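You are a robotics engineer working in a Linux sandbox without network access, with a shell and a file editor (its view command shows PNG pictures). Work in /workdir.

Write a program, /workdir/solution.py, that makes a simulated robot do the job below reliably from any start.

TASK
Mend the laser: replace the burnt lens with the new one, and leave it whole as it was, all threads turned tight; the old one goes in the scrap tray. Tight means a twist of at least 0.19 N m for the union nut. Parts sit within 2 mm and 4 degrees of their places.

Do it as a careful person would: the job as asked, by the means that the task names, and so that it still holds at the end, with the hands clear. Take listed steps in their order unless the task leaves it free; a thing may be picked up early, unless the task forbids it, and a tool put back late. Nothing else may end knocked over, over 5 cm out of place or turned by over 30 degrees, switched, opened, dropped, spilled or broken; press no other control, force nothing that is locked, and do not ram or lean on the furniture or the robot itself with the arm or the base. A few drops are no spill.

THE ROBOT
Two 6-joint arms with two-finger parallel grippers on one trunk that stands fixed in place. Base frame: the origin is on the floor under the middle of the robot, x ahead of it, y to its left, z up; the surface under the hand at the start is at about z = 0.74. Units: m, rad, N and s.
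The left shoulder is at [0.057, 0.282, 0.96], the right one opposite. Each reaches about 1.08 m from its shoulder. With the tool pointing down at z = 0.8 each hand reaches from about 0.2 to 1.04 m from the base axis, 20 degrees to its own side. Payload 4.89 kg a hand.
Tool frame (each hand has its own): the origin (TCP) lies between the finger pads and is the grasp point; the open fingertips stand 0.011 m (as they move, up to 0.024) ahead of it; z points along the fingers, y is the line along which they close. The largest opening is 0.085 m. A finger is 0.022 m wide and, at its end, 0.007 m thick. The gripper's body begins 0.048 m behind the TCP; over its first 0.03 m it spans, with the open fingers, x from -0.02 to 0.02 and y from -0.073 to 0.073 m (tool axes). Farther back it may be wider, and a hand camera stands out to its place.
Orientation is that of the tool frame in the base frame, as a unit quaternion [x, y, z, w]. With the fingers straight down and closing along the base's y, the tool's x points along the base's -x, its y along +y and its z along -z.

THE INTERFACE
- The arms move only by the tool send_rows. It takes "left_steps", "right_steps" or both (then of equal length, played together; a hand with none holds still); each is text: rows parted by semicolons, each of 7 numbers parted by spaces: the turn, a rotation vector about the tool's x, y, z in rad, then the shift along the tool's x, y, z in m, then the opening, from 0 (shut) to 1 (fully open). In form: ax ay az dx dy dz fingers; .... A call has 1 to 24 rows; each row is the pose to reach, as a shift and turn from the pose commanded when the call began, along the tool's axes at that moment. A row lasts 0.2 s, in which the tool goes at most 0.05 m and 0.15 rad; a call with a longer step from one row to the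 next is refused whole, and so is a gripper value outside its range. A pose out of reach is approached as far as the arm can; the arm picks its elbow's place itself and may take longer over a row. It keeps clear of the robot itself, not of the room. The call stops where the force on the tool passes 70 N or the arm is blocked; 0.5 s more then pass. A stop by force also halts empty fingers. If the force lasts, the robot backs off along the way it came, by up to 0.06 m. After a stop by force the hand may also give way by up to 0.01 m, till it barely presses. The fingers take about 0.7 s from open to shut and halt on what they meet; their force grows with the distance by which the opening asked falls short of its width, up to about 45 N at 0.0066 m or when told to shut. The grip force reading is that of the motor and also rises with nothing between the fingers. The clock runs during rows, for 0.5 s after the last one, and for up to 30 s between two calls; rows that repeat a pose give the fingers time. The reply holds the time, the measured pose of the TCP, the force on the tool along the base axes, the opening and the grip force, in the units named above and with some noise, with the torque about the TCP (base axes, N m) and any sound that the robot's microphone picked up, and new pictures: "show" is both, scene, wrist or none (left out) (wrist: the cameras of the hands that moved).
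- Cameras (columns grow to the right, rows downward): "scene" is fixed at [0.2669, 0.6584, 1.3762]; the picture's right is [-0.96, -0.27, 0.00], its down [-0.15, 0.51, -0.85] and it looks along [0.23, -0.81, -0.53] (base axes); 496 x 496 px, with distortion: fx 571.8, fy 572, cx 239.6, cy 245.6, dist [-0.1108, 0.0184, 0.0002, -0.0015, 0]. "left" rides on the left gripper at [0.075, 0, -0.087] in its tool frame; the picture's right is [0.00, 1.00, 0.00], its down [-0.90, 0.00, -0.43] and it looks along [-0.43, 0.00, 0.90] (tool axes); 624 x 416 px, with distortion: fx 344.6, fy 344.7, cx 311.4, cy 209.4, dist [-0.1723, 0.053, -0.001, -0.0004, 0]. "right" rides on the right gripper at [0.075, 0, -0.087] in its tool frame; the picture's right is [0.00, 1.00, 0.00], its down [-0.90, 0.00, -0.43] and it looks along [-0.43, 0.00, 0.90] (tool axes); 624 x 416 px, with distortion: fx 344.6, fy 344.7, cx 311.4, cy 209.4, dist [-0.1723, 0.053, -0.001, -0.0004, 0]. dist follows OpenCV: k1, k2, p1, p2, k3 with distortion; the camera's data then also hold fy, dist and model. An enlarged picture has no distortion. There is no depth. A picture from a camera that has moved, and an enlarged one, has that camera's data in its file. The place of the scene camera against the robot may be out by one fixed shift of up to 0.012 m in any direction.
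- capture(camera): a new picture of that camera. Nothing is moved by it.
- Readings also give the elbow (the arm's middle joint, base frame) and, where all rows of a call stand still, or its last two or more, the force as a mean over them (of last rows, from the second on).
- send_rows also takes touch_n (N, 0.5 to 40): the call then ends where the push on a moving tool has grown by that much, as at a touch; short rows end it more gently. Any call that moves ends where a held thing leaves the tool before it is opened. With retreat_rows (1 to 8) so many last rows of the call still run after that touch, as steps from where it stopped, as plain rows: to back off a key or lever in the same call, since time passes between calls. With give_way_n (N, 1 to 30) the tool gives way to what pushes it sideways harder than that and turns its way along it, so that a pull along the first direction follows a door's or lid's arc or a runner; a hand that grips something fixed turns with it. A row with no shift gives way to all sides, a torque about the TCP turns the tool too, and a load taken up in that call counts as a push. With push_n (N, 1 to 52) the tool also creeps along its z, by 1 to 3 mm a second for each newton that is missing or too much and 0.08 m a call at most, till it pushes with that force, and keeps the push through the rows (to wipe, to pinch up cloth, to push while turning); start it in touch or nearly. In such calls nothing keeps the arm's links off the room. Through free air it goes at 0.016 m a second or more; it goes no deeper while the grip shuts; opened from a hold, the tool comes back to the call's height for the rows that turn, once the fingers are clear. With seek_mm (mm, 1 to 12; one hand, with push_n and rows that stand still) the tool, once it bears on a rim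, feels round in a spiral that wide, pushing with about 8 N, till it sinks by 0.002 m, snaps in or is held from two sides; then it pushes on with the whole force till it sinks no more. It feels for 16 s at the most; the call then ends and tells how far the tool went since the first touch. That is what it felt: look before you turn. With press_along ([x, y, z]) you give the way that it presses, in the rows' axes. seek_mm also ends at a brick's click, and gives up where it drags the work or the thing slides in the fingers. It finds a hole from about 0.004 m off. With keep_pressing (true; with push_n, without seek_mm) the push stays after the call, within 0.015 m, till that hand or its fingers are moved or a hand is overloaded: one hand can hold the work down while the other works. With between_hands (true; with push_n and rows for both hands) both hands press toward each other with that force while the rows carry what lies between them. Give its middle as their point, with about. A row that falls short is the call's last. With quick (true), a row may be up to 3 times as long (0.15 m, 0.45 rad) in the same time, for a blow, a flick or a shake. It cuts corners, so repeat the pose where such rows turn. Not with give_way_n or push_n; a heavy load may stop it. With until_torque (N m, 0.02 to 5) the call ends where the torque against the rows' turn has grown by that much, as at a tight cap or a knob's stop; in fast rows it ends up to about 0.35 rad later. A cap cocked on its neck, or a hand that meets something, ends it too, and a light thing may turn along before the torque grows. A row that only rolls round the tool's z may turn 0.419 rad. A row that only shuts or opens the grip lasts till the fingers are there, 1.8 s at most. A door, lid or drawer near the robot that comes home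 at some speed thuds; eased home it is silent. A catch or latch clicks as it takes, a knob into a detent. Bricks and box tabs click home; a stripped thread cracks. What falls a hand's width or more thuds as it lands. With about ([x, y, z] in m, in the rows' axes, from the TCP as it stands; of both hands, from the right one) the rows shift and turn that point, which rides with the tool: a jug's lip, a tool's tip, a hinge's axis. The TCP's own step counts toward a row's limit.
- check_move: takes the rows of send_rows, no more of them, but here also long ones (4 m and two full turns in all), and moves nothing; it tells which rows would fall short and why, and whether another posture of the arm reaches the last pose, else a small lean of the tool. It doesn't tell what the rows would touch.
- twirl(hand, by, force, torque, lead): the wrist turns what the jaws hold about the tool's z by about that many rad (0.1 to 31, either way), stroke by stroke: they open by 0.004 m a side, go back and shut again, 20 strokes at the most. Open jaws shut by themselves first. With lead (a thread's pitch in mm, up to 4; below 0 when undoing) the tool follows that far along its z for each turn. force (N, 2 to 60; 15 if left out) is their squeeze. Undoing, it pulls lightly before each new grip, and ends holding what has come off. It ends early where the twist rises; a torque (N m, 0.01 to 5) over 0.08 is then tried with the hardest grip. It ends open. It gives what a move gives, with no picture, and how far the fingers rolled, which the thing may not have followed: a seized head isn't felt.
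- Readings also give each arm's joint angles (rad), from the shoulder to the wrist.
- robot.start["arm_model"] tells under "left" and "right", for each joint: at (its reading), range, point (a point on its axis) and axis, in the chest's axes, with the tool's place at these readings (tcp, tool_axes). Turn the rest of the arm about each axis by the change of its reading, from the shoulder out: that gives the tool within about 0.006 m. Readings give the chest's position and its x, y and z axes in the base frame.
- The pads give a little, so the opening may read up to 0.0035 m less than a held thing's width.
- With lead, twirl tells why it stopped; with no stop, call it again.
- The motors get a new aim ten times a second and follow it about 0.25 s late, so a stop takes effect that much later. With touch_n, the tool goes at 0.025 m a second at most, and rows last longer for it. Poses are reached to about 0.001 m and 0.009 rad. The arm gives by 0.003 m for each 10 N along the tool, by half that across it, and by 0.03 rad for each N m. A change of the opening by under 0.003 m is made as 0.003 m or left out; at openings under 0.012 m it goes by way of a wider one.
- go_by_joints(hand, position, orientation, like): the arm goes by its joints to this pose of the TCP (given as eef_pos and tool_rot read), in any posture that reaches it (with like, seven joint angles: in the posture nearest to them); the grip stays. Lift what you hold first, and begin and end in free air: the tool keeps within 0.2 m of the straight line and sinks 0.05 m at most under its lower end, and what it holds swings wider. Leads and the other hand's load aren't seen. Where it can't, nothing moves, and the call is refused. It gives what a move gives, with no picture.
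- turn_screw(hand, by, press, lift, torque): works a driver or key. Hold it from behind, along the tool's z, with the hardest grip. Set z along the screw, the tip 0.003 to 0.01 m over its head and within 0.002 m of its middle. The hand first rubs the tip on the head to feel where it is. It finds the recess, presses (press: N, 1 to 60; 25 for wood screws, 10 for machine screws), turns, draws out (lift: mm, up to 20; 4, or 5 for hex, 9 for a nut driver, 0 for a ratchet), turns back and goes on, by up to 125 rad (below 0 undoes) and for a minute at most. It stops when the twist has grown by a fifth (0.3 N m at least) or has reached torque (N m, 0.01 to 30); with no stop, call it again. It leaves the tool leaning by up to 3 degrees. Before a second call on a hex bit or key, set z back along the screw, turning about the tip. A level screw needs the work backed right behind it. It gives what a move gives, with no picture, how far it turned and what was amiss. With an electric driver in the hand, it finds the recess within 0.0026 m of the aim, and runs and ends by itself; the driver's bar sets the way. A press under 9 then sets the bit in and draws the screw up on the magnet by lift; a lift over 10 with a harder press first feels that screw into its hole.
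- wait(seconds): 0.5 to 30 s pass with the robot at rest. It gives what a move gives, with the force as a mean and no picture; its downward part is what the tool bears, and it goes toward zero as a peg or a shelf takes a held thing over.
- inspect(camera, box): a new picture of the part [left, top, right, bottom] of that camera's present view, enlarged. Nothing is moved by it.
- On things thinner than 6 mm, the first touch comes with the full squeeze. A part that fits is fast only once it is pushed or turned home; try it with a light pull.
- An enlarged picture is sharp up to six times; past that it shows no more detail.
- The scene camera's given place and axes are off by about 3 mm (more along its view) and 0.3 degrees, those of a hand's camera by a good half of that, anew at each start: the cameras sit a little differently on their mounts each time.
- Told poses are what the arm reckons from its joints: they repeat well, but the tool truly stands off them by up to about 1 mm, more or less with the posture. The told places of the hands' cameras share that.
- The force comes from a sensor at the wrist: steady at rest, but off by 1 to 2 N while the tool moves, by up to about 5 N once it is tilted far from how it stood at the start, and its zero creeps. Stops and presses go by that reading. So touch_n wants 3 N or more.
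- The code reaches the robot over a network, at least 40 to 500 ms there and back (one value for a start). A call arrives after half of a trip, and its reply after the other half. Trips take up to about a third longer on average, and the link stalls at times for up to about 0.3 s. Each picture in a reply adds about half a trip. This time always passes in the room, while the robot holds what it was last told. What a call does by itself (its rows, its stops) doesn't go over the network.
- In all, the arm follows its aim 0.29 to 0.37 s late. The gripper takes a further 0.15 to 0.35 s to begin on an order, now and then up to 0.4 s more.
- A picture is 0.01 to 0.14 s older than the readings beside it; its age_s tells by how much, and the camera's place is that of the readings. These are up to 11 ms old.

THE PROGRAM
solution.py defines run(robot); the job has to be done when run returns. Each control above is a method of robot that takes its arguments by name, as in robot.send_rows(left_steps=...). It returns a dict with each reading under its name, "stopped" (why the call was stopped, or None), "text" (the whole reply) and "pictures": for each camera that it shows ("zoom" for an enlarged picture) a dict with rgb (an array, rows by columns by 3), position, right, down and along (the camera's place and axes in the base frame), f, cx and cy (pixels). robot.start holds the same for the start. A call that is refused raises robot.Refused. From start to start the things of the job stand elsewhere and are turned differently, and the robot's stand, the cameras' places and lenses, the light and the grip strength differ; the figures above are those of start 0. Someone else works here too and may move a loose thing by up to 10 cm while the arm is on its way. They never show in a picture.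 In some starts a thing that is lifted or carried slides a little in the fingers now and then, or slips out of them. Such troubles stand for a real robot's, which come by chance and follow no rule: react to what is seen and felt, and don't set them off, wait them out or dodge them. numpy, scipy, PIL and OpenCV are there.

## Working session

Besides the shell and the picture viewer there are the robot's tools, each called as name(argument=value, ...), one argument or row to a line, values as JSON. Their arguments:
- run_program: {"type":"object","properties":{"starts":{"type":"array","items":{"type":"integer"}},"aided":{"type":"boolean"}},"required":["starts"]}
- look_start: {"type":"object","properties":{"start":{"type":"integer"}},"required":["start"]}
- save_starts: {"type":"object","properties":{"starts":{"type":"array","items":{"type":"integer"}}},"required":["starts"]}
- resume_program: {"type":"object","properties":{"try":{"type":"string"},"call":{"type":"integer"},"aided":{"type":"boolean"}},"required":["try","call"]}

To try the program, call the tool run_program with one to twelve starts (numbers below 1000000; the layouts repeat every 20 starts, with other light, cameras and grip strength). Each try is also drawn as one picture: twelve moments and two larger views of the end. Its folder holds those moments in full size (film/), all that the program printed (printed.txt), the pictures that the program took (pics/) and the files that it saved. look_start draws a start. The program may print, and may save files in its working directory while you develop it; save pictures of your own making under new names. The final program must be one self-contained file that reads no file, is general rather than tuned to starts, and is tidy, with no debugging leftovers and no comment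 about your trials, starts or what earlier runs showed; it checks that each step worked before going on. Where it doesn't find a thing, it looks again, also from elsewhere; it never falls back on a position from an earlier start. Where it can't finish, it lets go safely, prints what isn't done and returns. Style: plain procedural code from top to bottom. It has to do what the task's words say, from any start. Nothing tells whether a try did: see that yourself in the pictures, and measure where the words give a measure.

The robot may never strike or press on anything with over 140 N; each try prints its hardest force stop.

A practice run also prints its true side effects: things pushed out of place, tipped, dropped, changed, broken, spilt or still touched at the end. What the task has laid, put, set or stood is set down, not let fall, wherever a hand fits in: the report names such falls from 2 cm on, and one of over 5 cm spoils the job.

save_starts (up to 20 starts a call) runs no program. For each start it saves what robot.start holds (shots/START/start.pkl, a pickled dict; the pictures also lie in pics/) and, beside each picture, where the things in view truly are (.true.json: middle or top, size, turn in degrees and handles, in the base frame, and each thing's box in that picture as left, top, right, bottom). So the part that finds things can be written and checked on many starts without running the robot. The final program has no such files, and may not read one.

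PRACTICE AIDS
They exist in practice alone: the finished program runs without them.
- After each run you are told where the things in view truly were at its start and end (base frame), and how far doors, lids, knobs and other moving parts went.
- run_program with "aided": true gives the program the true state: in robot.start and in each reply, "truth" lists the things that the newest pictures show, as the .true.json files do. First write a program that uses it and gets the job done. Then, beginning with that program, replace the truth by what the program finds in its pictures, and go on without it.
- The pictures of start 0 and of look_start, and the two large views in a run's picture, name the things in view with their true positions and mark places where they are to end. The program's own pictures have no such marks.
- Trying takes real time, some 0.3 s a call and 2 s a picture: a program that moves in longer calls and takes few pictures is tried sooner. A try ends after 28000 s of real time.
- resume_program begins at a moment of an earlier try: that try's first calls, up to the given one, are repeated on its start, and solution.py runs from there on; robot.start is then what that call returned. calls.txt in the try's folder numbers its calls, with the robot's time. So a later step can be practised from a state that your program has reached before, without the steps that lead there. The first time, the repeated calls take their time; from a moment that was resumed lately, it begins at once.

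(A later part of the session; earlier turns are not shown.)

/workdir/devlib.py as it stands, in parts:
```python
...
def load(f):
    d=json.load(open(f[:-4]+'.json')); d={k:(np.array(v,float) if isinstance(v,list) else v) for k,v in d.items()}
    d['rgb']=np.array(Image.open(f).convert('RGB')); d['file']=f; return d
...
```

run_program(
  starts=[100,101,102,103,104,105,106,107,108,109],
)

```text
start 100: the program ran to its end; ended at 543 s after 327 calls; force stops 0; side effects: none; picture: runs/031_start100/film.png
truly, at the start (base frame, m): new lens middle [0.573, 0.05, 0.748], turned 166.0 degrees; outer cone middle [0.48, 0.065, 0.876], turned -90.0 degrees; union nut middle [0.48, 0.065, 0.839], turned -90.0 degrees; scrap tray top [0.536, -0.076, 0.744], turned 117.0 degrees; black sample mount middle [0.5, -0.2, 0.75], turned -90.0 degrees; scrap tray middle [0.536, -0.076, 0.752], turned -63.0 degrees; sample box left back ear middle [0.549, -0.289, 0.741], turned to 0.0 degrees (shut 90.0, open 0.0); green sample mount middle [0.39, -0.2, 0.75], turned -90.0 degrees; sample box left side middle [0.453, -0.289, 0.741], turned to 0.0 degrees (shut 90.0, open 0.0); blue tray middle [0.555, 0.408, 0.757], turned -90.0 degrees; nozzle tip middle [0.405, 0.312, 0.756], turned 90.0 degrees; head leaflet middle [0.73, 0.038, 0.873], turned -89.0 degrees; nozzle tip middle [0.405, 0.362, 0.756], turned 90.0 degrees; sample box left lid wing middle [0.643, -0.298, 0.741], turned to 0.0 degrees (shut 90.0, open 0.0); nozzle tip middle [0.355, 0.312, 0.756], turned 90.0 degrees; sample box left front ear middle [0.356, -0.289, 0.741], turned to 0.0 degrees (shut 90.0, open 0.0)
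truly, at the end (base frame, m): new lens middle [0.48, 0.065, 0.823], turned 149.0 degrees; inner cone middle [0.48, 0.065, 0.867], turned -90.0 degrees; outer cone middle [0.48, 0.065, 0.876], turned -90.0 degrees; union nut middle [0.48, 0.065, 0.839], turned 102.0 degrees; burnt lens middle [0.536, -0.078, 0.752], turned -115.0 degrees; scrap tray top [0.537, -0.076, 0.744], turned 117.0 degrees; head leaflet middle [0.73, 0.038, 0.873], turned -89.0 degrees; scrap tray middle [0.537, -0.076, 0.752], turned -63.0 degrees; nozzle tip middle [0.405, 0.312, 0.756], turned 90.0 degrees; black sample mount middle [0.5, -0.2, 0.75], turned -90.0 degrees; nozzle tip middle [0.355, 0.312, 0.756], turned 90.0 degrees; green sample mount middle [0.39, -0.2, 0.75], turned -90.0 degrees; nozzle tip middle [0.405, 0.362, 0.756], turned 90.0 degrees; blue tray middle [0.555, 0.408, 0.757], turned -90.0 degrees; nozzle tip middle [0.355, 0.362, 0.756], turned 90.0 degrees
truly, parts that move: sample box left back ear turns from 90 (shut) to 0 (open) degrees: 0 at the start, 0 to 0 on the way, 0 at the end; sample box left side turns from 90 (shut) to 0 (open) degrees: 0 at the start, 0 to 0 on the way, 0 at the end; sample box left lid wing turns from 90 (shut) to 0 (open) degrees: 0 at the start, 0 to 0 on the way, 0 at the end; sample box left front ear turns from 90 (shut) to 0 (open) degrees: 0 at the start, 0 to 0 on the way, 0 at the end; sample box back wall turns from 90 (shut) to 0 (open) degrees: -0 at the start, -0 to -0 on the way, -0 at the end; sample box lid turns from 90 (shut) to 0 (open) degrees: 0 at the start, 0 to 0 on the way, 0 at the end; sample box lid flap turns from 90 (shut) to 0 (open) degrees: 0 at the start, 0 to 0 on the way, 0 at the end
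The nut is on its seat and tight at 0.54 N m.
The laser is mended.

start 101: the program ran to its end; ended at 798 s after 482 calls; force stops 0; side effects: hd nut is still touched; picture: runs/031_start101/film.png
truly, at the start (base frame, m): new lens middle [0.489, 0.155, 0.748], turned 68.0 degrees; outer cone middle [0.53, 0.015, 0.876], turned -90.0 degrees; union nut middle [0.53, 0.015, 0.839], turned -90.0 degrees; scrap tray top [0.599, -0.12, 0.744], turned 104.0 degrees; scrap tray middle [0.599, -0.12, 0.752], turned -76.0 degrees; black sample mount middle [0.55, -0.25, 0.75], turned -90.0 degrees; green sample mount middle [0.44, -0.25, 0.75], turned -90.0 degrees; sample box left back ear middle [0.599, -0.339, 0.741], turned to 0.0 degrees (shut 90.0, open 0.0); head leaflet middle [0.815, 0.005, 0.873], turned -100.0 degrees; sample box left side middle [0.503, -0.339, 0.741], turned to 0.0 degrees (shut 90.0, open 0.0); sample box left lid wing middle [0.693, -0.348, 0.741], turned to 0.0 degrees (shut 90.0, open 0.0); nozzle tip middle [0.455, 0.262, 0.756], turned 90.0 degrees; nozzle tip middle [0.455, 0.312, 0.756], turned 90.0 degrees; nozzle tip middle [0.405, 0.262, 0.756], turned 90.0 degrees; nozzle tip middle [0.405, 0.312, 0.756], turned 90.0 degrees; nozzle tip middle [0.355, 0.262, 0.756], turned 90.0 degrees
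truly, at the end (base frame, m): new lens middle [0.53, 0.015, 0.823], turned 76.0 degrees; seal ring middle [0.531, 0.015, 0.834], turned -107.0 degrees; powder ring middle [0.531, 0.015, 0.845], turned -107.0 degrees; inner cone middle [0.531, 0.015, 0.867], turned -107.0 degrees; outer cone middle [0.531, 0.015, 0.876], turned -107.0 degrees; union nut middle [0.089, 0.171, 0.089], turned 44.0 degrees; burnt lens middle [0.598, -0.12, 0.752], turned -110.0 degrees; scrap tray top [0.599, -0.12, 0.744], turned 104.0 degrees; head leaflet middle [0.964, -0.023, 0.873], turned -86.0 degrees; scrap tray middle [0.599, -0.12, 0.752], turned -76.0 degrees; sample box left lid wing middle [0.693, -0.348, 0.741], turned to 0.0 degrees (shut 90.0, open 0.0); black sample mount middle [0.55, -0.25, 0.75], turned -90.0 degrees; sample box left back ear middle [0.599, -0.339, 0.741], turned to 0.0 degrees (shut 90.0, open 0.0); box leaflet middle [0.929, -0.451, 0.873], turned -92.0 degrees; sample box lid flap middle [0.777, -0.45, 0.741], turned to 0.0 degrees (shut 90.0, open 0.0); nozzle tip middle [0.455, 0.312, 0.756], turned 90.0 degrees
truly, parts that move: sample box left back ear turns from 90 (shut) to 0 (open) degrees: 0 at the start, 0 to 0 on the way, 0 at the end; sample box left side turns from 90 (shut) to 0 (open) degrees: 0 at the start, 0 to 0 on the way, 0 at the end; sample box left lid wing turns from 90 (shut) to 0 (open) degrees: 0 at the start, 0 to 0 on the way, 0 at the end; sample box back wall turns from 90 (shut) to 0 (open) degrees: -0 at the start, -0 to -0 on the way, -0 at the end; sample box left front ear turns from 90 (shut) to 0 (open) degrees: 0 at the start, 0 to 0 on the way, 0 at the end; sample box lid turns from 90 (shut) to 0 (open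) degrees: 0 at the start, 0 to 0 on the way, 0 at the end; sample box lid flap turns from 90 (shut) to 0 (open) degrees: 0 at the start, 0 to 0 on the way, 0 at the end; sample box front wall turns from 90 (shut) to 0 (open) degrees: -0 at the start, -0 to -0 on the way, -0 at the end
Stopped: the nut was not found. Not done: put the nut back; tighten the nut.

start 102: the program ran to its end; ended at 610 s after 301 calls; force stops 0; side effects: none; picture: runs/031_start102/film.png
truly, at the start (base frame, m): new lens middle [0.418, 0.096, 0.748], turned -71.0 degrees; outer cone middle [0.43, -0.035, 0.876], turned -90.0 degrees; union nut middle [0.43, -0.035, 0.839], turned -90.0 degrees; scrap tray top [0.5, -0.183, 0.744], turned 65.0 degrees; black sample mount middle [0.45, -0.3, 0.75], turned -90.0 degrees; scrap tray middle [0.5, -0.183, 0.752], turned -115.0 degrees; sample box left back ear middle [0.499, -0.389, 0.741], turned to 0.0 degrees (shut 90.0, open 0.0); green sample mount middle [0.34, -0.3, 0.75], turned -90.0 degrees; blue tray middle [0.505, 0.308, 0.757], turned -90.0 degrees; sample box left side middle [0.403, -0.389, 0.741], turned to 0.0 degrees (shut 90.0, open 0.0); sample box left lid wing middle [0.593, -0.398, 0.741], turned to 0.0 degrees (shut 90.0, open 0.0)
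truly, at the end (base frame, m): new lens middle [0.43, -0.034, 0.823], turned -68.0 degrees; inner cone middle [0.431, -0.034, 0.867], turned -56.0 degrees; outer cone middle [0.431, -0.034, 0.876], turned -56.0 degrees; union nut middle [0.43, -0.035, 0.839], turned 87.0 degrees; burnt lens middle [0.5, -0.182, 0.752], turned -12.0 degrees; scrap tray top [0.5, -0.183, 0.744], turned 65.0 degrees; scrap tray middle [0.5, -0.183, 0.752], turned -115.0 degrees; head leaflet middle [0.723, -0.049, 0.873], turned -96.0 degrees; nozzle tip middle [0.355, 0.212, 0.756], turned 90.0 degrees; black sample mount middle [0.45, -0.3, 0.75], turned -90.0 degrees; nozzle tip middle [0.305, 0.212, 0.756], turned 90.0 degrees; green sample mount middle [0.34, -0.3, 0.75], turned -90.0 degrees; nozzle tip middle [0.255, 0.212, 0.756], turned 90.0 degrees; nozzle tip middle [0.355, 0.262, 0.756], turned 90.0 degrees; nozzle tip middle [0.305, 0.262, 0.756], turned 90.0 degrees; nozzle tip middle [0.255, 0.262, 0.756], turned 90.0 degrees
truly, parts that move: sample box left back ear turns from 90 (shut) to 0 (open) degrees: 0 at the start, 0 to 0 on the way, 0 at the end; sample box left side turns from 90 (shut) to 0 (open) degrees: 0 at the start, 0 to 0 on the way, 0 at the end; sample box left lid wing turns from 90 (shut) to 0 (open) degrees: 0 at the start, 0 to 0 on the way, 0 at the end; sample box left front ear turns from 90 (shut) to 0 (open) degrees: 0 at the start, 0 to 0 on the way, 0 at the end; sample box back wall turns from 90 (shut) to 0 (open) degrees: -0 at the start, -0 to -0 on the way, -0 at the end; sample box lid turns from 90 (shut) to 0 (open) degrees: 0 at the start, 0 to 0 on the way, 0 at the end; sample box lid flap turns from 90 (shut) to 0 (open)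 degrees: 0 at the start, 0 to 0 on the way, 0 at the end
The nut is on its seat and tight at 0.47 N m.
The laser is mended.

start 103: the program ran to its end; ended at 591 s after 297 calls; force stops 0; side effects: none; picture: runs/031_start103/film.png
truly, at the start (base frame, m): new lens middle [0.638, 0.118, 0.748], turned 112.0 degrees; outer cone middle [0.53, 0.065, 0.876], turned -90.0 degrees; union nut middle [0.53, 0.065, 0.839], turned -90.0 degrees; scrap tray top [0.637, -0.054, 0.744], turned 107.0 degrees; black sample mount middle [0.55, -0.2, 0.75], turned -90.0 degrees; green sample mount middle [0.44, -0.2, 0.75], turned -90.0 degrees; scrap tray middle [0.637, -0.054, 0.752], turned -73.0 degrees; blue tray middle [0.605, 0.408, 0.757], turned -90.0 degrees; sample box left side middle [0.503, -0.289, 0.741], turned to 0.0 degrees (shut 90.0, open 0.0); sample box left back ear middle [0.599, -0.289, 0.741], turned to 0.0 degrees (shut 90.0, open 0.0); sample box left front ear middle [0.406, -0.289, 0.741], turned to 0.0 degrees (shut 90.0, open 0.0); sample box left lid wing middle [0.693, -0.298, 0.741], turned to 0.0 degrees (shut 90.0, open 0.0); sample box middle [0.503, -0.4, 0.741], turned -90.0 degrees; sample box back wall middle [0.6, -0.4, 0.741], turned to -0.0 degrees (shut 90.0, open 0.0); head leaflet middle [0.844, 0.093, 0.873], turned -94.0 degrees; sample box front wall middle [0.407, -0.4, 0.741], turned to -0.0 degrees (shut 90.0, open 0.0)
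truly, at the end (base frame, m): new lens middle [0.53, 0.065, 0.823], turned 112.0 degrees; inner cone middle [0.53, 0.064, 0.867], turned -90.0 degrees; outer cone middle [0.53, 0.064, 0.876], turned -90.0 degrees; union nut middle [0.53, 0.065, 0.839], turned -89.0 degrees; burnt lens middle [0.637, -0.056, 0.752], turned -115.0 degrees; scrap tray top [0.637, -0.054, 0.744], turned 107.0 degrees; scrap tray middle [0.637, -0.054, 0.752], turned -73.0 degrees; head leaflet middle [0.844, 0.093, 0.873], turned -94.0 degrees; nozzle tip middle [0.455, 0.312, 0.756], turned 90.0 degrees; nozzle tip middle [0.455, 0.362, 0.756], turned 90.0 degrees; black sample mount middle [0.55, -0.2, 0.75], turned -90.0 degrees; nozzle tip middle [0.405, 0.362, 0.756], turned 90.0 degrees; nozzle tip middle [0.405, 0.312, 0.756], turned 90.0 degrees; green sample mount middle [0.44, -0.2, 0.75], turned -90.0 degrees; blue tray middle [0.605, 0.408, 0.757], turned -90.0 degrees
truly, parts that move: sample box left side turns from 90 (shut) to 0 (open) degrees: 0 at the start, 0 to 0 on the way, 0 at the end; sample box left back ear turns from 90 (shut) to 0 (open) degrees: 0 at the start, 0 to 0 on the way, 0 at the end; sample box left front ear turns from 90 (shut) to 0 (open) degrees: 0 at the start, 0 to 0 on the way, 0 at the end; sample box left lid wing turns from 90 (shut) to 0 (open) degrees: 0 at the start, 0 to 0 on the way, 0 at the end; sample box back wall turns from 90 (shut) to 0 (open) degrees: -0 at the start, -0 to -0 on the way, -0 at the end; sample box front wall turns from 90 (shut) to 0 (open) degrees: -0 at the start, -0 to -0 on the way, -0 at the end; sample box lid turns from 90 (shut) to 0 (open) degrees: 0 at the start, 0 to 0 on the way, 0 at the end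; sample box lid flap turns from 90 (shut) to 0 (open) degrees: 0 at the start, 0 to 0 on the way, 0 at the end
The nut is on its seat and tight at 0.59 N m.
The laser is mended.

start 104: the program ran to its end; ended at 476 s after 304 calls; force stops 0; side effects: none; picture: runs/031_start104/film.png
truly, at the start (base frame, m): new lens middle [0.414, 0.016, 0.748], turned 164.0 degrees; outer cone middle [0.48, -0.085, 0.876], turned -90.0 degrees; union nut middle [0.48, -0.085, 0.839], turned -90.0 degrees; scrap tray top [0.612, -0.166, 0.744], turned 62.0 degrees; sample box left lid wing middle [0.643, -0.448, 0.741], turned to 0.0 degrees (shut 90.0, open 0.0); box leaflet middle [0.869, -0.55, 0.873], turned -90.0 degrees; sample box left back ear middle [0.549, -0.439, 0.741], turned to 0.0 degrees (shut 90.0, open 0.0); sample box lid middle [0.641, -0.55, 0.741], turned to 0.0 degrees (shut 90.0, open 0.0); blue tray middle [0.555, 0.258, 0.757], turned -90.0 degrees; sample box lid flap middle [0.727, -0.55, 0.741], turned to 0.0 degrees (shut 90.0, open 0.0); nozzle tip middle [0.405, 0.162, 0.756], turned 90.0 degrees; nozzle tip middle [0.405, 0.212, 0.756], turned 90.0 degrees; sample box back wall middle [0.55, -0.55, 0.741], turned to -0.0 degrees (shut 90.0, open 0.0); black sample mount middle [0.5, -0.35, 0.75], turned -90.0 degrees; nozzle tip middle [0.355, 0.162, 0.756], turned 90.0 degrees; nozzle tip middle [0.355, 0.212, 0.756], turned 90.0 degrees
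truly, at the end (base frame, m): new lens middle [0.48, -0.085, 0.823], turned 164.0 degrees; inner cone middle [0.48, -0.085, 0.867], turned -124.0 degrees; outer cone middle [0.48, -0.085, 0.876], turned -124.0 degrees; union nut middle [0.48, -0.085, 0.839], turned 99.0 degrees; burnt lens middle [0.61, -0.165, 0.752], turned -81.0 degrees; scrap tray top [0.612, -0.166, 0.744], turned 62.0 degrees; scrap tray middle [0.612, -0.166, 0.752], turned -118.0 degrees; head leaflet middle [0.804, -0.106, 0.873], turned -92.0 degrees; nozzle tip middle [0.405, 0.162, 0.756], turned 90.0 degrees; black sample mount middle [0.5, -0.35, 0.75], turned -90.0 degrees; nozzle tip middle [0.355, 0.162, 0.756], turned 90.0 degrees; green sample mount middle [0.39, -0.35, 0.75], turned -90.0 degrees; nozzle tip middle [0.305, 0.162, 0.756], turned 90.0 degrees; nozzle tip middle [0.405, 0.212, 0.756], turned 90.0 degrees; nozzle tip middle [0.355, 0.212, 0.756], turned 90.0 degrees; nozzle tip middle [0.305, 0.212, 0.756], turned 90.0 degrees
truly, parts that move: sample box left lid wing turns from 90 (shut) to 0 (open) degrees: 0 at the start, 0 to 0 on the way, 0 at the end; sample box left back ear turns from 90 (shut) to 0 (open) degrees: 0 at the start, 0 to 0 on the way, 0 at the end; sample box lid turns from 90 (shut) to 0 (open) degrees: 0 at the start, 0 to 0 on the way, 0 at the end; sample box lid flap turns from 90 (shut) to 0 (open) degrees: 0 at the start, 0 to 0 on the way, 0 at the end; sample box back wall turns from 90 (shut) to 0 (open) degrees: -0 at the start, -0 to -0 on the way, -0 at the end; sample box left side turns from 90 (shut) to 0 (open) degrees: 0 at the start, 0 to 0 on the way, 0 at the end; sample box right lid wing turns from 90 (shut) to 0 (open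) degrees: 0 at the start, 0 to 0 on the way, 0 at the end; sample box right back ear turns from 90 (shut) to 0 (open) degrees: 0 at the start, 0 to 0 on the way, 0 at the end
The nut is on its seat and tight at 0.45 N m.
The laser is mended.

start 105: the program ran to its end; ended at 573 s after 326 calls; force stops 0; side effects: none; picture: runs/031_start105/film.png
truly, at the start (base frame, m): new lens middle [0.342, -0.055, 0.748], turned -134.0 degrees; outer cone middle [0.43, 0.065, 0.876], turned -90.0 degrees; union nut middle [0.43, 0.065, 0.839], turned -90.0 degrees; scrap tray top [0.502, -0.073, 0.744], turned 81.0 degrees; scrap tray middle [0.502, -0.073, 0.752], turned -99.0 degrees; black sample mount middle [0.45, -0.2, 0.75], turned -90.0 degrees; head leaflet middle [0.704, 0.057, 0.873], turned -98.0 degrees; sample box left back ear middle [0.499, -0.289, 0.741], turned to 0.0 degrees (shut 90.0, open 0.0); sample box left lid wing middle [0.593, -0.298, 0.741], turned to 0.0 degrees (shut 90.0, open 0.0); blue tray middle [0.505, 0.408, 0.757], turned -90.0 degrees; green sample mount middle [0.34, -0.2, 0.75], turned -90.0 degrees; sample box left side middle [0.403, -0.289, 0.741], turned to 0.0 degrees (shut 90.0, open 0.0); sample box back wall middle [0.5, -0.4, 0.741], turned to -0.0 degrees (shut 90.0, open 0.0); sample box lid middle [0.591, -0.4, 0.741], turned to 0.0 degrees (shut 90.0, open 0.0); sample box left front ear middle [0.306, -0.289, 0.741], turned to 0.0 degrees (shut 90.0, open 0.0); sample box lid flap middle [0.677, -0.4, 0.741], turned to 0.0 degrees (shut 90.0, open 0.0)
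truly, at the end (base frame, m): inner cone middle [0.43, 0.065, 0.867], turned -111.0 degrees; outer cone middle [0.43, 0.065, 0.876], turned -111.0 degrees; union nut middle [0.43, 0.065, 0.839], turned 101.0 degrees; burnt lens middle [0.501, -0.073, 0.752], turned -81.0 degrees; scrap tray top [0.502, -0.073, 0.744], turned 81.0 degrees; scrap tray middle [0.502, -0.073, 0.752], turned -99.0 degrees; head leaflet middle [0.704, 0.057, 0.873], turned -98.0 degrees; nozzle tip middle [0.355, 0.312, 0.756], turned 90.0 degrees; blue tray middle [0.505, 0.408, 0.757], turned -90.0 degrees; black sample mount middle [0.45, -0.2, 0.75], turned -90.0 degrees; nozzle tip middle [0.305, 0.312, 0.756], turned 90.0 degrees; nozzle tip middle [0.355, 0.362, 0.756], turned 90.0 degrees; green sample mount middle [0.34, -0.2, 0.75], turned -90.0 degrees; nozzle tip middle [0.255, 0.312, 0.756], turned 90.0 degrees; nozzle tip middle [0.305, 0.362, 0.756], turned 90.0 degrees; nozzle tip middle [0.255, 0.362, 0.756], turned 90.0 degrees
truly, parts that move: sample box left back ear turns from 90 (shut) to 0 (open) degrees: 0 at the start, 0 to 0 on the way, 0 at the end; sample box left lid wing turns from 90 (shut) to 0 (open) degrees: 0 at the start, 0 to 0 on the way, 0 at the end; sample box left side turns from 90 (shut) to 0 (open) degrees: 0 at the start, 0 to 0 on the way, 0 at the end; sample box back wall turns from 90 (shut) to 0 (open) degrees: -0 at the start, -0 to -0 on the way, -0 at the end; sample box lid turns from 90 (shut) to 0 (open) degrees: 0 at the start, 0 to 0 on the way, 0 at the end; sample box left front ear turns from 90 (shut) to 0 (open) degrees: 0 at the start, 0 to 0 on the way, 0 at the end; sample box lid flap turns from 90 (shut) to 0 (open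) degrees: 0 at the start, 0 to 0 on the way, 0 at the end; sample box front wall turns from 90 (shut) to 0 (open) degrees: -0 at the start, -0 to -0 on the way, -0 at the end
The nut is on its seat and tight at 0.44 N m.
The laser is mended.

start 106: the program ran to its end; ended at 561 s after 332 calls; force stops 0; side effects: none; picture: runs/031_start106/film.png
truly, at the start (base frame, m): new lens middle [0.639, 0.133, 0.748], turned -102.0 degrees; outer cone middle [0.53, 0.065, 0.876], turned -90.0 degrees; union nut middle [0.53, 0.065, 0.839], turned -90.0 degrees; scrap tray top [0.51, -0.074, 0.744], turned 80.0 degrees; blue tray middle [0.605, 0.408, 0.757], turned -90.0 degrees; nozzle tip middle [0.455, 0.362, 0.756], turned 90.0 degrees; nozzle tip middle [0.455, 0.312, 0.756], turned 90.0 degrees; nozzle tip middle [0.405, 0.362, 0.756], turned 90.0 degrees; black sample mount middle [0.55, -0.2, 0.75], turned -90.0 degrees; nozzle tip middle [0.405, 0.312, 0.756], turned 90.0 degrees; green sample mount middle [0.44, -0.2, 0.75], turned -90.0 degrees; scrap tray middle [0.51, -0.074, 0.752], turned -100.0 degrees; sample box left side middle [0.503, -0.289, 0.741], turned to 0.0 degrees (shut 90.0, open 0.0); nozzle tip middle [0.355, 0.362, 0.756], turned 90.0 degrees; sample box left back ear middle [0.599, -0.289, 0.741], turned to 0.0 degrees (shut 90.0, open 0.0); nozzle tip middle [0.355, 0.312, 0.756], turned 90.0 degrees
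truly, at the end (base frame, m): new lens middle [0.53, 0.065, 0.823], turned -102.0 degrees; inner cone middle [0.53, 0.065, 0.867], turned -90.0 degrees; outer cone middle [0.53, 0.065, 0.876], turned -90.0 degrees; union nut middle [0.53, 0.065, 0.839], turned 106.0 degrees; burnt lens middle [0.509, -0.073, 0.752], turned 22.0 degrees; scrap tray top [0.51, -0.074, 0.744], turned 80.0 degrees; scrap tray middle [0.51, -0.074, 0.752], turned -100.0 degrees; head leaflet middle [0.85, 0.054, 0.873], turned -75.0 degrees; nozzle tip middle [0.455, 0.312, 0.756], turned 90.0 degrees; nozzle tip middle [0.455, 0.362, 0.756], turned 90.0 degrees; black sample mount middle [0.55, -0.2, 0.75], turned -90.0 degrees; nozzle tip middle [0.405, 0.362, 0.756], turned 90.0 degrees; nozzle tip middle [0.405, 0.312, 0.756], turned 90.0 degrees; nozzle tip middle [0.355, 0.362, 0.756], turned 90.0 degrees; green sample mount middle [0.44, -0.2, 0.75], turned -90.0 degrees; blue tray middle [0.605, 0.408, 0.757], turned -90.0 degrees
truly, parts that move: sample box left side turns from 90 (shut) to 0 (open) degrees: 0 at the start, 0 to 0 on the way, 0 at the end; sample box left back ear turns from 90 (shut) to 0 (open) degrees: 0 at the start, 0 to 0 on the way, 0 at the end; sample box left front ear turns from 90 (shut) to 0 (open) degrees: 0 at the start, 0 to 0 on the way, 0 at the end; sample box left lid wing turns from 90 (shut) to 0 (open) degrees: 0 at the start, 0 to 0 on the way, 0 at the end; sample box back wall turns from 90 (shut) to 0 (open) degrees: -0 at the start, -0 to -0 on the way, -0 at the end; sample box front wall turns from 90 (shut) to 0 (open) degrees: -0 at the start, -0 to -0 on the way, -0 at the end
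The nut is on its seat and tight at 0.45 N m.
The laser is mended.

start 107: the program ran to its end; ended at 543 s after 304 calls; force stops 0; side effects: none; picture: runs/031_start107/film.png
truly, at the start (base frame, m): new lens middle [0.809, -0.054, 0.748], turned 102.0 degrees; outer cone middle [0.78, 0.065, 0.876], turned -90.0 degrees; union nut middle [0.78, 0.065, 0.839], turned -90.0 degrees; scrap tray top [0.906, -0.086, 0.744], turned 91.0 degrees; nozzle tip middle [0.605, 0.312, 0.756], turned 90.0 degrees; nozzle tip middle [0.655, 0.312, 0.756], turned 90.0 degrees; nozzle tip middle [0.705, 0.312, 0.756], turned 90.0 degrees; nozzle tip middle [0.605, 0.362, 0.756], turned 90.0 degrees; nozzle tip middle [0.655, 0.362, 0.756], turned 90.0 degrees; nozzle tip middle [0.705, 0.362, 0.756], turned 90.0 degrees; green sample mount middle [0.69, -0.2, 0.75], turned -90.0 degrees; sample box left front ear middle [0.656, -0.289, 0.741], turned to 0.0 degrees (shut 90.0, open 0.0)
truly, at the end (base frame, m): new lens middle [0.78, 0.065, 0.823], turned 101.0 degrees; inner cone middle [0.78, 0.065, 0.867], turned -90.0 degrees; outer cone middle [0.78, 0.065, 0.876], turned -90.0 degrees; union nut middle [0.78, 0.065, 0.839], turned 100.0 degrees; burnt lens middle [0.904, -0.085, 0.752], turned -81.0 degrees; scrap tray top [0.906, -0.086, 0.744], turned 91.0 degrees; scrap tray middle [0.906, -0.086, 0.752], turned -89.0 degrees; nozzle tip middle [0.705, 0.312, 0.756], turned 90.0 degrees; black sample mount middle [0.8, -0.2, 0.75], turned -90.0 degrees; head leaflet middle [1.115, 0.069, 0.873], turned -84.0 degrees; nozzle tip middle [0.655, 0.312, 0.756], turned 90.0 degrees; green sample mount middle [0.69, -0.2, 0.75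], turned -90.0 degrees; nozzle tip middle [0.605, 0.312, 0.756], turned 90.0 degrees; nozzle tip middle [0.705, 0.362, 0.756], turned 90.0 degrees; nozzle tip middle [0.605, 0.362, 0.756], turned 90.0 degrees; nozzle tip middle [0.655, 0.362, 0.756], turned 90.0 degrees
truly, parts that move: sample box left front ear turns from 90 (shut) to 0 (open) degrees: 0 at the start, 0 to 0 on the way, 0 at the end; sample box left side turns from 90 (shut) to 0 (open) degrees: 0 at the start, 0 to 0 on the way, 0 at the end; sample box left back ear turns from 90 (shut) to 0 (open) degrees: 0 at the start, 0 to 0 on the way, 0 at the end; sample box left lid wing turns from 90 (shut) to 0 (open) degrees: 0 at the start, 0 to 0 on the way, 0 at the end; sample box back wall turns from 90 (shut) to 0 (open) degrees: -0 at the start, -0 to -0 on the way, -0 at the end; sample box lid turns from 90 (shut) to 0 (open) degrees: 0 at the start, 0 to 0 on the way, 0 at the end; sample box lid flap turns from 90 (shut) to 0 (open) degrees: 0 at the start, 0 to 0 on the way, 0 at the end
The nut is on its seat and tight at 0.69 N m.
The laser is mended.

start 108: the program ran to its end; ended at 748 s after 402 calls; force stops 0; side effects: none; picture: runs/031_start108/film.png
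truly, at the start (base frame, m): new lens middle [0.464, 0.175, 0.748], turned 11.0 degrees; outer cone middle [0.43, 0.015, 0.876], turned -90.0 degrees; union nut middle [0.43, 0.015, 0.839], turned -90.0 degrees; scrap tray top [0.534, -0.134, 0.744], turned 65.0 degrees; blue tray middle [0.505, 0.358, 0.757], turned -90.0 degrees; sample box left lid wing middle [0.593, -0.348, 0.741], turned to 0.0 degrees (shut 90.0, open 0.0); box leaflet middle [0.819, -0.45, 0.873], turned -90.0 degrees; sample box left back ear middle [0.499, -0.339, 0.741], turned to 0.0 degrees (shut 90.0, open 0.0); scrap tray middle [0.534, -0.134, 0.752], turned -115.0 degrees; sample box lid flap middle [0.677, -0.45, 0.741], turned to 0.0 degrees (shut 90.0, open 0.0); black sample mount middle [0.45, -0.25, 0.75], turned -90.0 degrees; sample box lid middle [0.591, -0.45, 0.741], turned to 0.0 degrees (shut 90.0, open 0.0); head leaflet middle [0.75, 0.024, 0.873], turned -95.0 degrees; sample box back wall middle [0.5, -0.45, 0.741], turned to -0.0 degrees (shut 90.0, open 0.0); sample box left side middle [0.403, -0.339, 0.741], turned to 0.0 degrees (shut 90.0, open 0.0); sample box right lid wing middle [0.593, -0.552, 0.741], turned to 0.0 degrees (shut 90.0, open 0.0)
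truly, at the end (base frame, m): new lens middle [0.43, 0.015, 0.823], turned 11.0 degrees; inner cone middle [0.43, 0.015, 0.867], turned -77.0 degrees; outer cone middle [0.43, 0.015, 0.876], turned -47.0 degrees; union nut middle [0.43, 0.015, 0.839], turned 95.0 degrees; burnt lens middle [0.535, -0.132, 0.752], turned -26.0 degrees; scrap tray top [0.534, -0.134, 0.744], turned 65.0 degrees; scrap tray middle [0.534, -0.134, 0.752], turned -115.0 degrees; head leaflet middle [0.75, 0.024, 0.873], turned -95.0 degrees; nozzle tip middle [0.355, 0.262, 0.756], turned 90.0 degrees; black sample mount middle [0.45, -0.25, 0.75], turned -90.0 degrees; nozzle tip middle [0.305, 0.262, 0.756], turned 90.0 degrees; blue tray middle [0.505, 0.358, 0.757], turned -90.0 degrees; green sample mount middle [0.34, -0.25, 0.75], turned -90.0 degrees; nozzle tip middle [0.355, 0.312, 0.756], turned 90.0 degrees
truly, parts that move: sample box left lid wing turns from 90 (shut) to 0 (open) degrees: 0 at the start, 0 to 0 on the way, 0 at the end; sample box left back ear turns from 90 (shut) to 0 (open) degrees: 0 at the start, 0 to 0 on the way, 0 at the end; sample box lid flap turns from 90 (shut) to 0 (open) degrees: 0 at the start, 0 to 0 on the way, 0 at the end; sample box lid turns from 90 (shut) to 0 (open) degrees: 0 at the start, 0 to 0 on the way, 0 at the end; sample box back wall turns from 90 (shut) to 0 (open) degrees: -0 at the start, -0 to -0 on the way, -0 at the end; sample box left side turns from 90 (shut) to 0 (open) degrees: 0 at the start, 0 to 0 on the way, 0 at the end; sample box right lid wing turns from 90 (shut) to 0 (open) degrees: 0 at the start, 0 to 0 on the way, 0 at the end; sample box left front ear turns from 90 (shut) to 0 (open) degrees: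 0 at the start, 0 to 0 on the way, 0 at the end
The nut is on its seat and tight at 0.61 N m.
The laser is mended.

start 109: the program ran to its end; ended at 594 s after 332 calls; force stops 0; side effects: none; picture: runs/031_start109/film.png
truly, at the start (base frame, m): new lens middle [0.354, 0.062, 0.748], turned -9.0 degrees; outer cone middle [0.48, 0.065, 0.876], turned -90.0 degrees; union nut middle [0.48, 0.065, 0.839], turned -90.0 degrees; scrap tray top [0.553, -0.07, 0.744], turned 73.0 degrees; black sample mount middle [0.5, -0.2, 0.75], turned -90.0 degrees; blue tray middle [0.555, 0.408, 0.757], turned -90.0 degrees; scrap tray middle [0.553, -0.07, 0.752], turned -107.0 degrees; nozzle tip middle [0.405, 0.312, 0.756], turned 90.0 degrees; sample box left back ear middle [0.549, -0.289, 0.741], turned to 0.0 degrees (shut 90.0, open 0.0); green sample mount middle [0.39, -0.2, 0.75], turned -90.0 degrees; sample box left side middle [0.453, -0.289, 0.741], turned to 0.0 degrees (shut 90.0, open 0.0); sample box left lid wing middle [0.643, -0.298, 0.741], turned to 0.0 degrees (shut 90.0, open 0.0); head leaflet middle [0.8, 0.082, 0.873], turned -85.0 degrees; sample box left front ear middle [0.356, -0.289, 0.741], turned to 0.0 degrees (shut 90.0, open 0.0); sample box back wall middle [0.55, -0.4, 0.741], turned to -0.0 degrees (shut 90.0, open 0.0); sample box middle [0.453, -0.4, 0.741], turned -90.0 degrees
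truly, at the end (base frame, m): inner cone middle [0.48, 0.065, 0.867], turned -90.0 degrees; outer cone middle [0.48, 0.065, 0.876], turned -90.0 degrees; union nut middle [0.48, 0.065, 0.839], turned 88.0 degrees; burnt lens middle [0.552, -0.07, 0.752], turned -81.0 degrees; scrap tray top [0.553, -0.07, 0.744], turned 73.0 degrees; scrap tray middle [0.553, -0.07, 0.752], turned -107.0 degrees; head leaflet middle [0.8, 0.082, 0.873], turned -85.0 degrees; nozzle tip middle [0.405, 0.312, 0.756], turned 90.0 degrees; black sample mount middle [0.5, -0.2, 0.75], turned -90.0 degrees; nozzle tip middle [0.405, 0.362, 0.756], turned 90.0 degrees; blue tray middle [0.555, 0.408, 0.757], turned -90.0 degrees; nozzle tip middle [0.355, 0.312, 0.756], turned 90.0 degrees; green sample mount middle [0.39, -0.2, 0.75], turned -90.0 degrees
truly, parts that move: sample box left back ear turns from 90 (shut) to 0 (open) degrees: 0 at the start, 0 to 0 on the way, 0 at the end; sample box left side turns from 90 (shut) to 0 (open) degrees: 0 at the start, 0 to 0 on the way, 0 at the end; sample box left lid wing turns from 90 (shut) to 0 (open) degrees: 0 at the start, 0 to 0 on the way, 0 at the end; sample box left front ear turns from 90 (shut) to 0 (open) degrees: 0 at the start, 0 to 0 on the way, 0 at the end; sample box back wall turns from 90 (shut) to 0 (open) degrees: -0 at the start, -0 to -0 on the way, -0 at the end; sample box lid turns from 90 (shut) to 0 (open) degrees: 0 at the start, 0 to 0 on the way, 0 at the end
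The nut is on its seat and tight at 0.42 N m.
The laser is mended.
```

```bash
cd /workdir; cat runs/031_start101/printed.txt | head -5; python - <<'E'
import json,glob
T={l.split()[0]:l.split()[1] for l in open('runs/031_start101/calls.txt')}
o=[]
for f in sorted(glob.glob('runs/031_start101/pics/*_right.json')):
    d=json.load(open(f)); n=int(f.split('/')[-1][:3])
    if 190<n<330: o.append('%d@%s%s'%(n,T.get(str(n-1)),[round(v*1000) for v in d['position']]))
print(' '.join(o).replace(', ',','))
E
```

```text
Stopped: the nut was not found. Not done: put the nut back; tighten the nut.
194@330.3[415,154,866] 197@334.4[455,15,941] 207@351.3[455,14,964] 209@355.1[525,-60,964] 216@363.5[410,-56,947] 218@367.2[340,20,947] 223@374.9[343,-2,924] 229@384.7[343,-2,866] 232@388.4[459,-8,954] 242@404.8[458,-7,1025] 244@408.1[503,85,1025] 246@411.6[455,15,1156] 251@421.4[474,-40,1028] 253@423.2[544,-115,1027] 257@428.2[480,-80,1027] 259@431.9[409,-6,1027] 264@440.7[434,73,1027] 266@444.4[504,-1,1028] 268@447.7[425,39,1157] 272@452.7[479,-46,1027] 274@456.4[410,29,1027] 280@468.8[669,124,947] 282@470.1[739,49,947] 287@479.5[544,-1,1027] 289@483.2[474,74,1027] 292@488.9[425,-11,1156] 297@495.1[688,0,947] 299@501.2[620,-76,947] 305@509.2[500,-226,947] 308@516.1[569,-151,947] 314@527.4[514,-176,947] 316@529.2[445,-251,947] 319@534.8[555,3,1158] 324@544.3[654,-22,1028] 326@546.3[574,-86,1026]
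```

View /workdir/runs/031_start101/film.png

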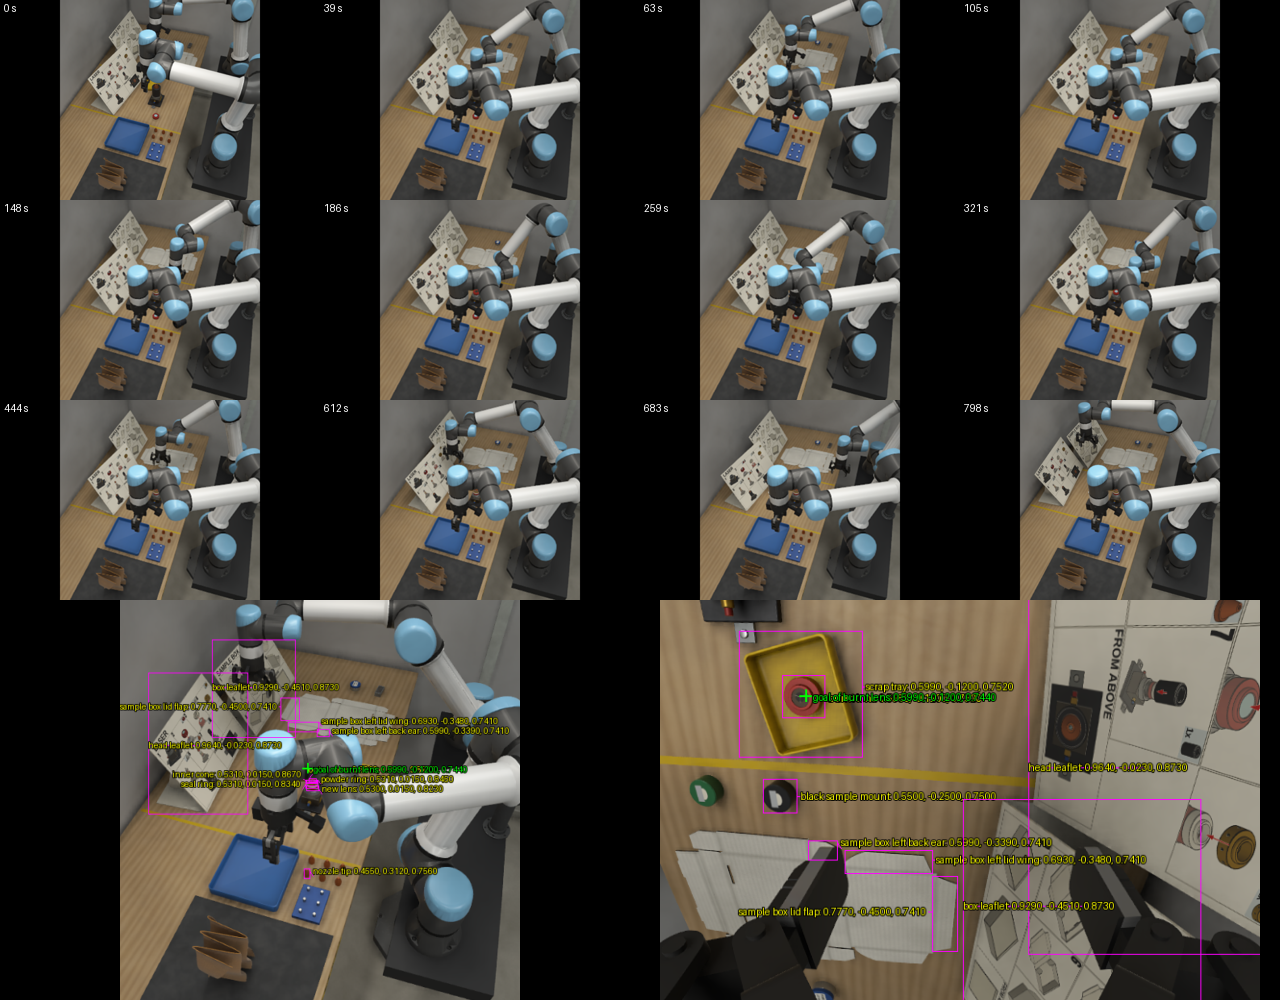

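```bash
cd /workdir && python - <<'E'
import json,glob,cv2,numpy as np
fs=sorted(glob.glob('runs/031_start101/pics/*_right.png'))
ns=[int(f.split('/')[-1][:3]) for f in fs]
print([n for n in ns if n>=326])
pick=[229,232,242,246,280,297]+[n for n in ns if n>=326][::5][:10]
ims=[]
for n in pick:
    im=cv2.resize(cv2.imread('runs/031_start101/pics/%03d_right.png'%n),(312,208)); cv2.putText(im,str(n),(4,16),0,.55,(0,255,0),2); ims.append(im)
while len(ims)%4: ims.append(ims[0]*0)
cv2.imwrite('a.png',np.vstack([np.hstack(ims[i:i+4]) for i in range(0,len(ims),4)]))
E
sed -n '229,242p' runs/031_start101/calls.txt | tr '\n' ';'
```

```text
[326, 330, 332, 337, 340, 343, 348, 350, 357, 359, 362, 367, 369, 376, 378, 384, 386, 389, 395, 397, 403, 405, 411, 413, 417, 422, 424, 430, 432, 439, 441, 444, 449, 451, 457, 460, 466, 468, 471, 476, 478, 485, 487, 493, 495, 498, 503, 505, 508, 514, 516, 522, 524, 530, 532]
229 384.9 s capture;230 386.4 s send_rows;231 388.4 s send_rows;232 389.4 s send_rows;233 389.7 s capture;234 393.1 s send_rows;235 393.4 s capture;236 396.3 s send_rows;237 398.8 s send_rows;238 400.1 s send_rows;239 401.2 s send_rows;240 401.4 s capture;241 404.8 s send_rows;242 405.1 s capture;
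```

View /workdir/a.png

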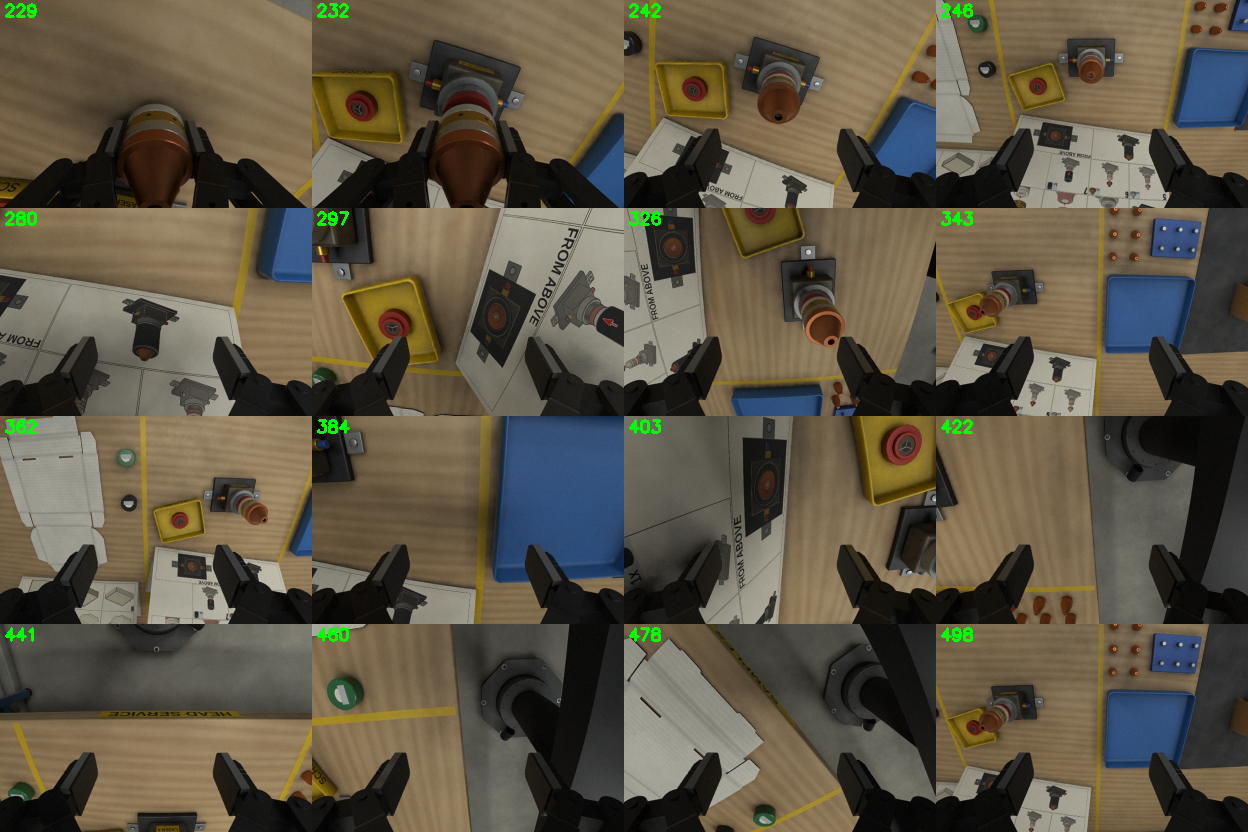

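```bash
cd /workdir && python - <<'E'
import json,glob,cv2,numpy as np
fs=sorted(glob.glob('runs/031_start101/pics/*_right.png'))
ns=[int(f.split('/')[-1][:3]) for f in fs]
pick=[n for n in ns if 50<n<130][:8]+[405,444,471,508,514,516,522,530]
ims=[]
for n in pick:
    d=json.load(open('runs/031_start101/pics/%03d_right.json'%n))
    im=cv2.resize(cv2.imread('runs/031_start101/pics/%03d_right.png'%n),(312,208)); cv2.putText(im,'%d %s'%(n,[round(v*1000) for v in d['position']]),(4,16),0,.5,(0,255,0),2); ims.append(im)
while len(ims)%4: ims.append(ims[0]*0)
cv2.imwrite('a.png',np.vstack([np.hstack(ims[i:i+4]) for i in range(0,len(ims),4)]))
E
```

```text
(no output)
```

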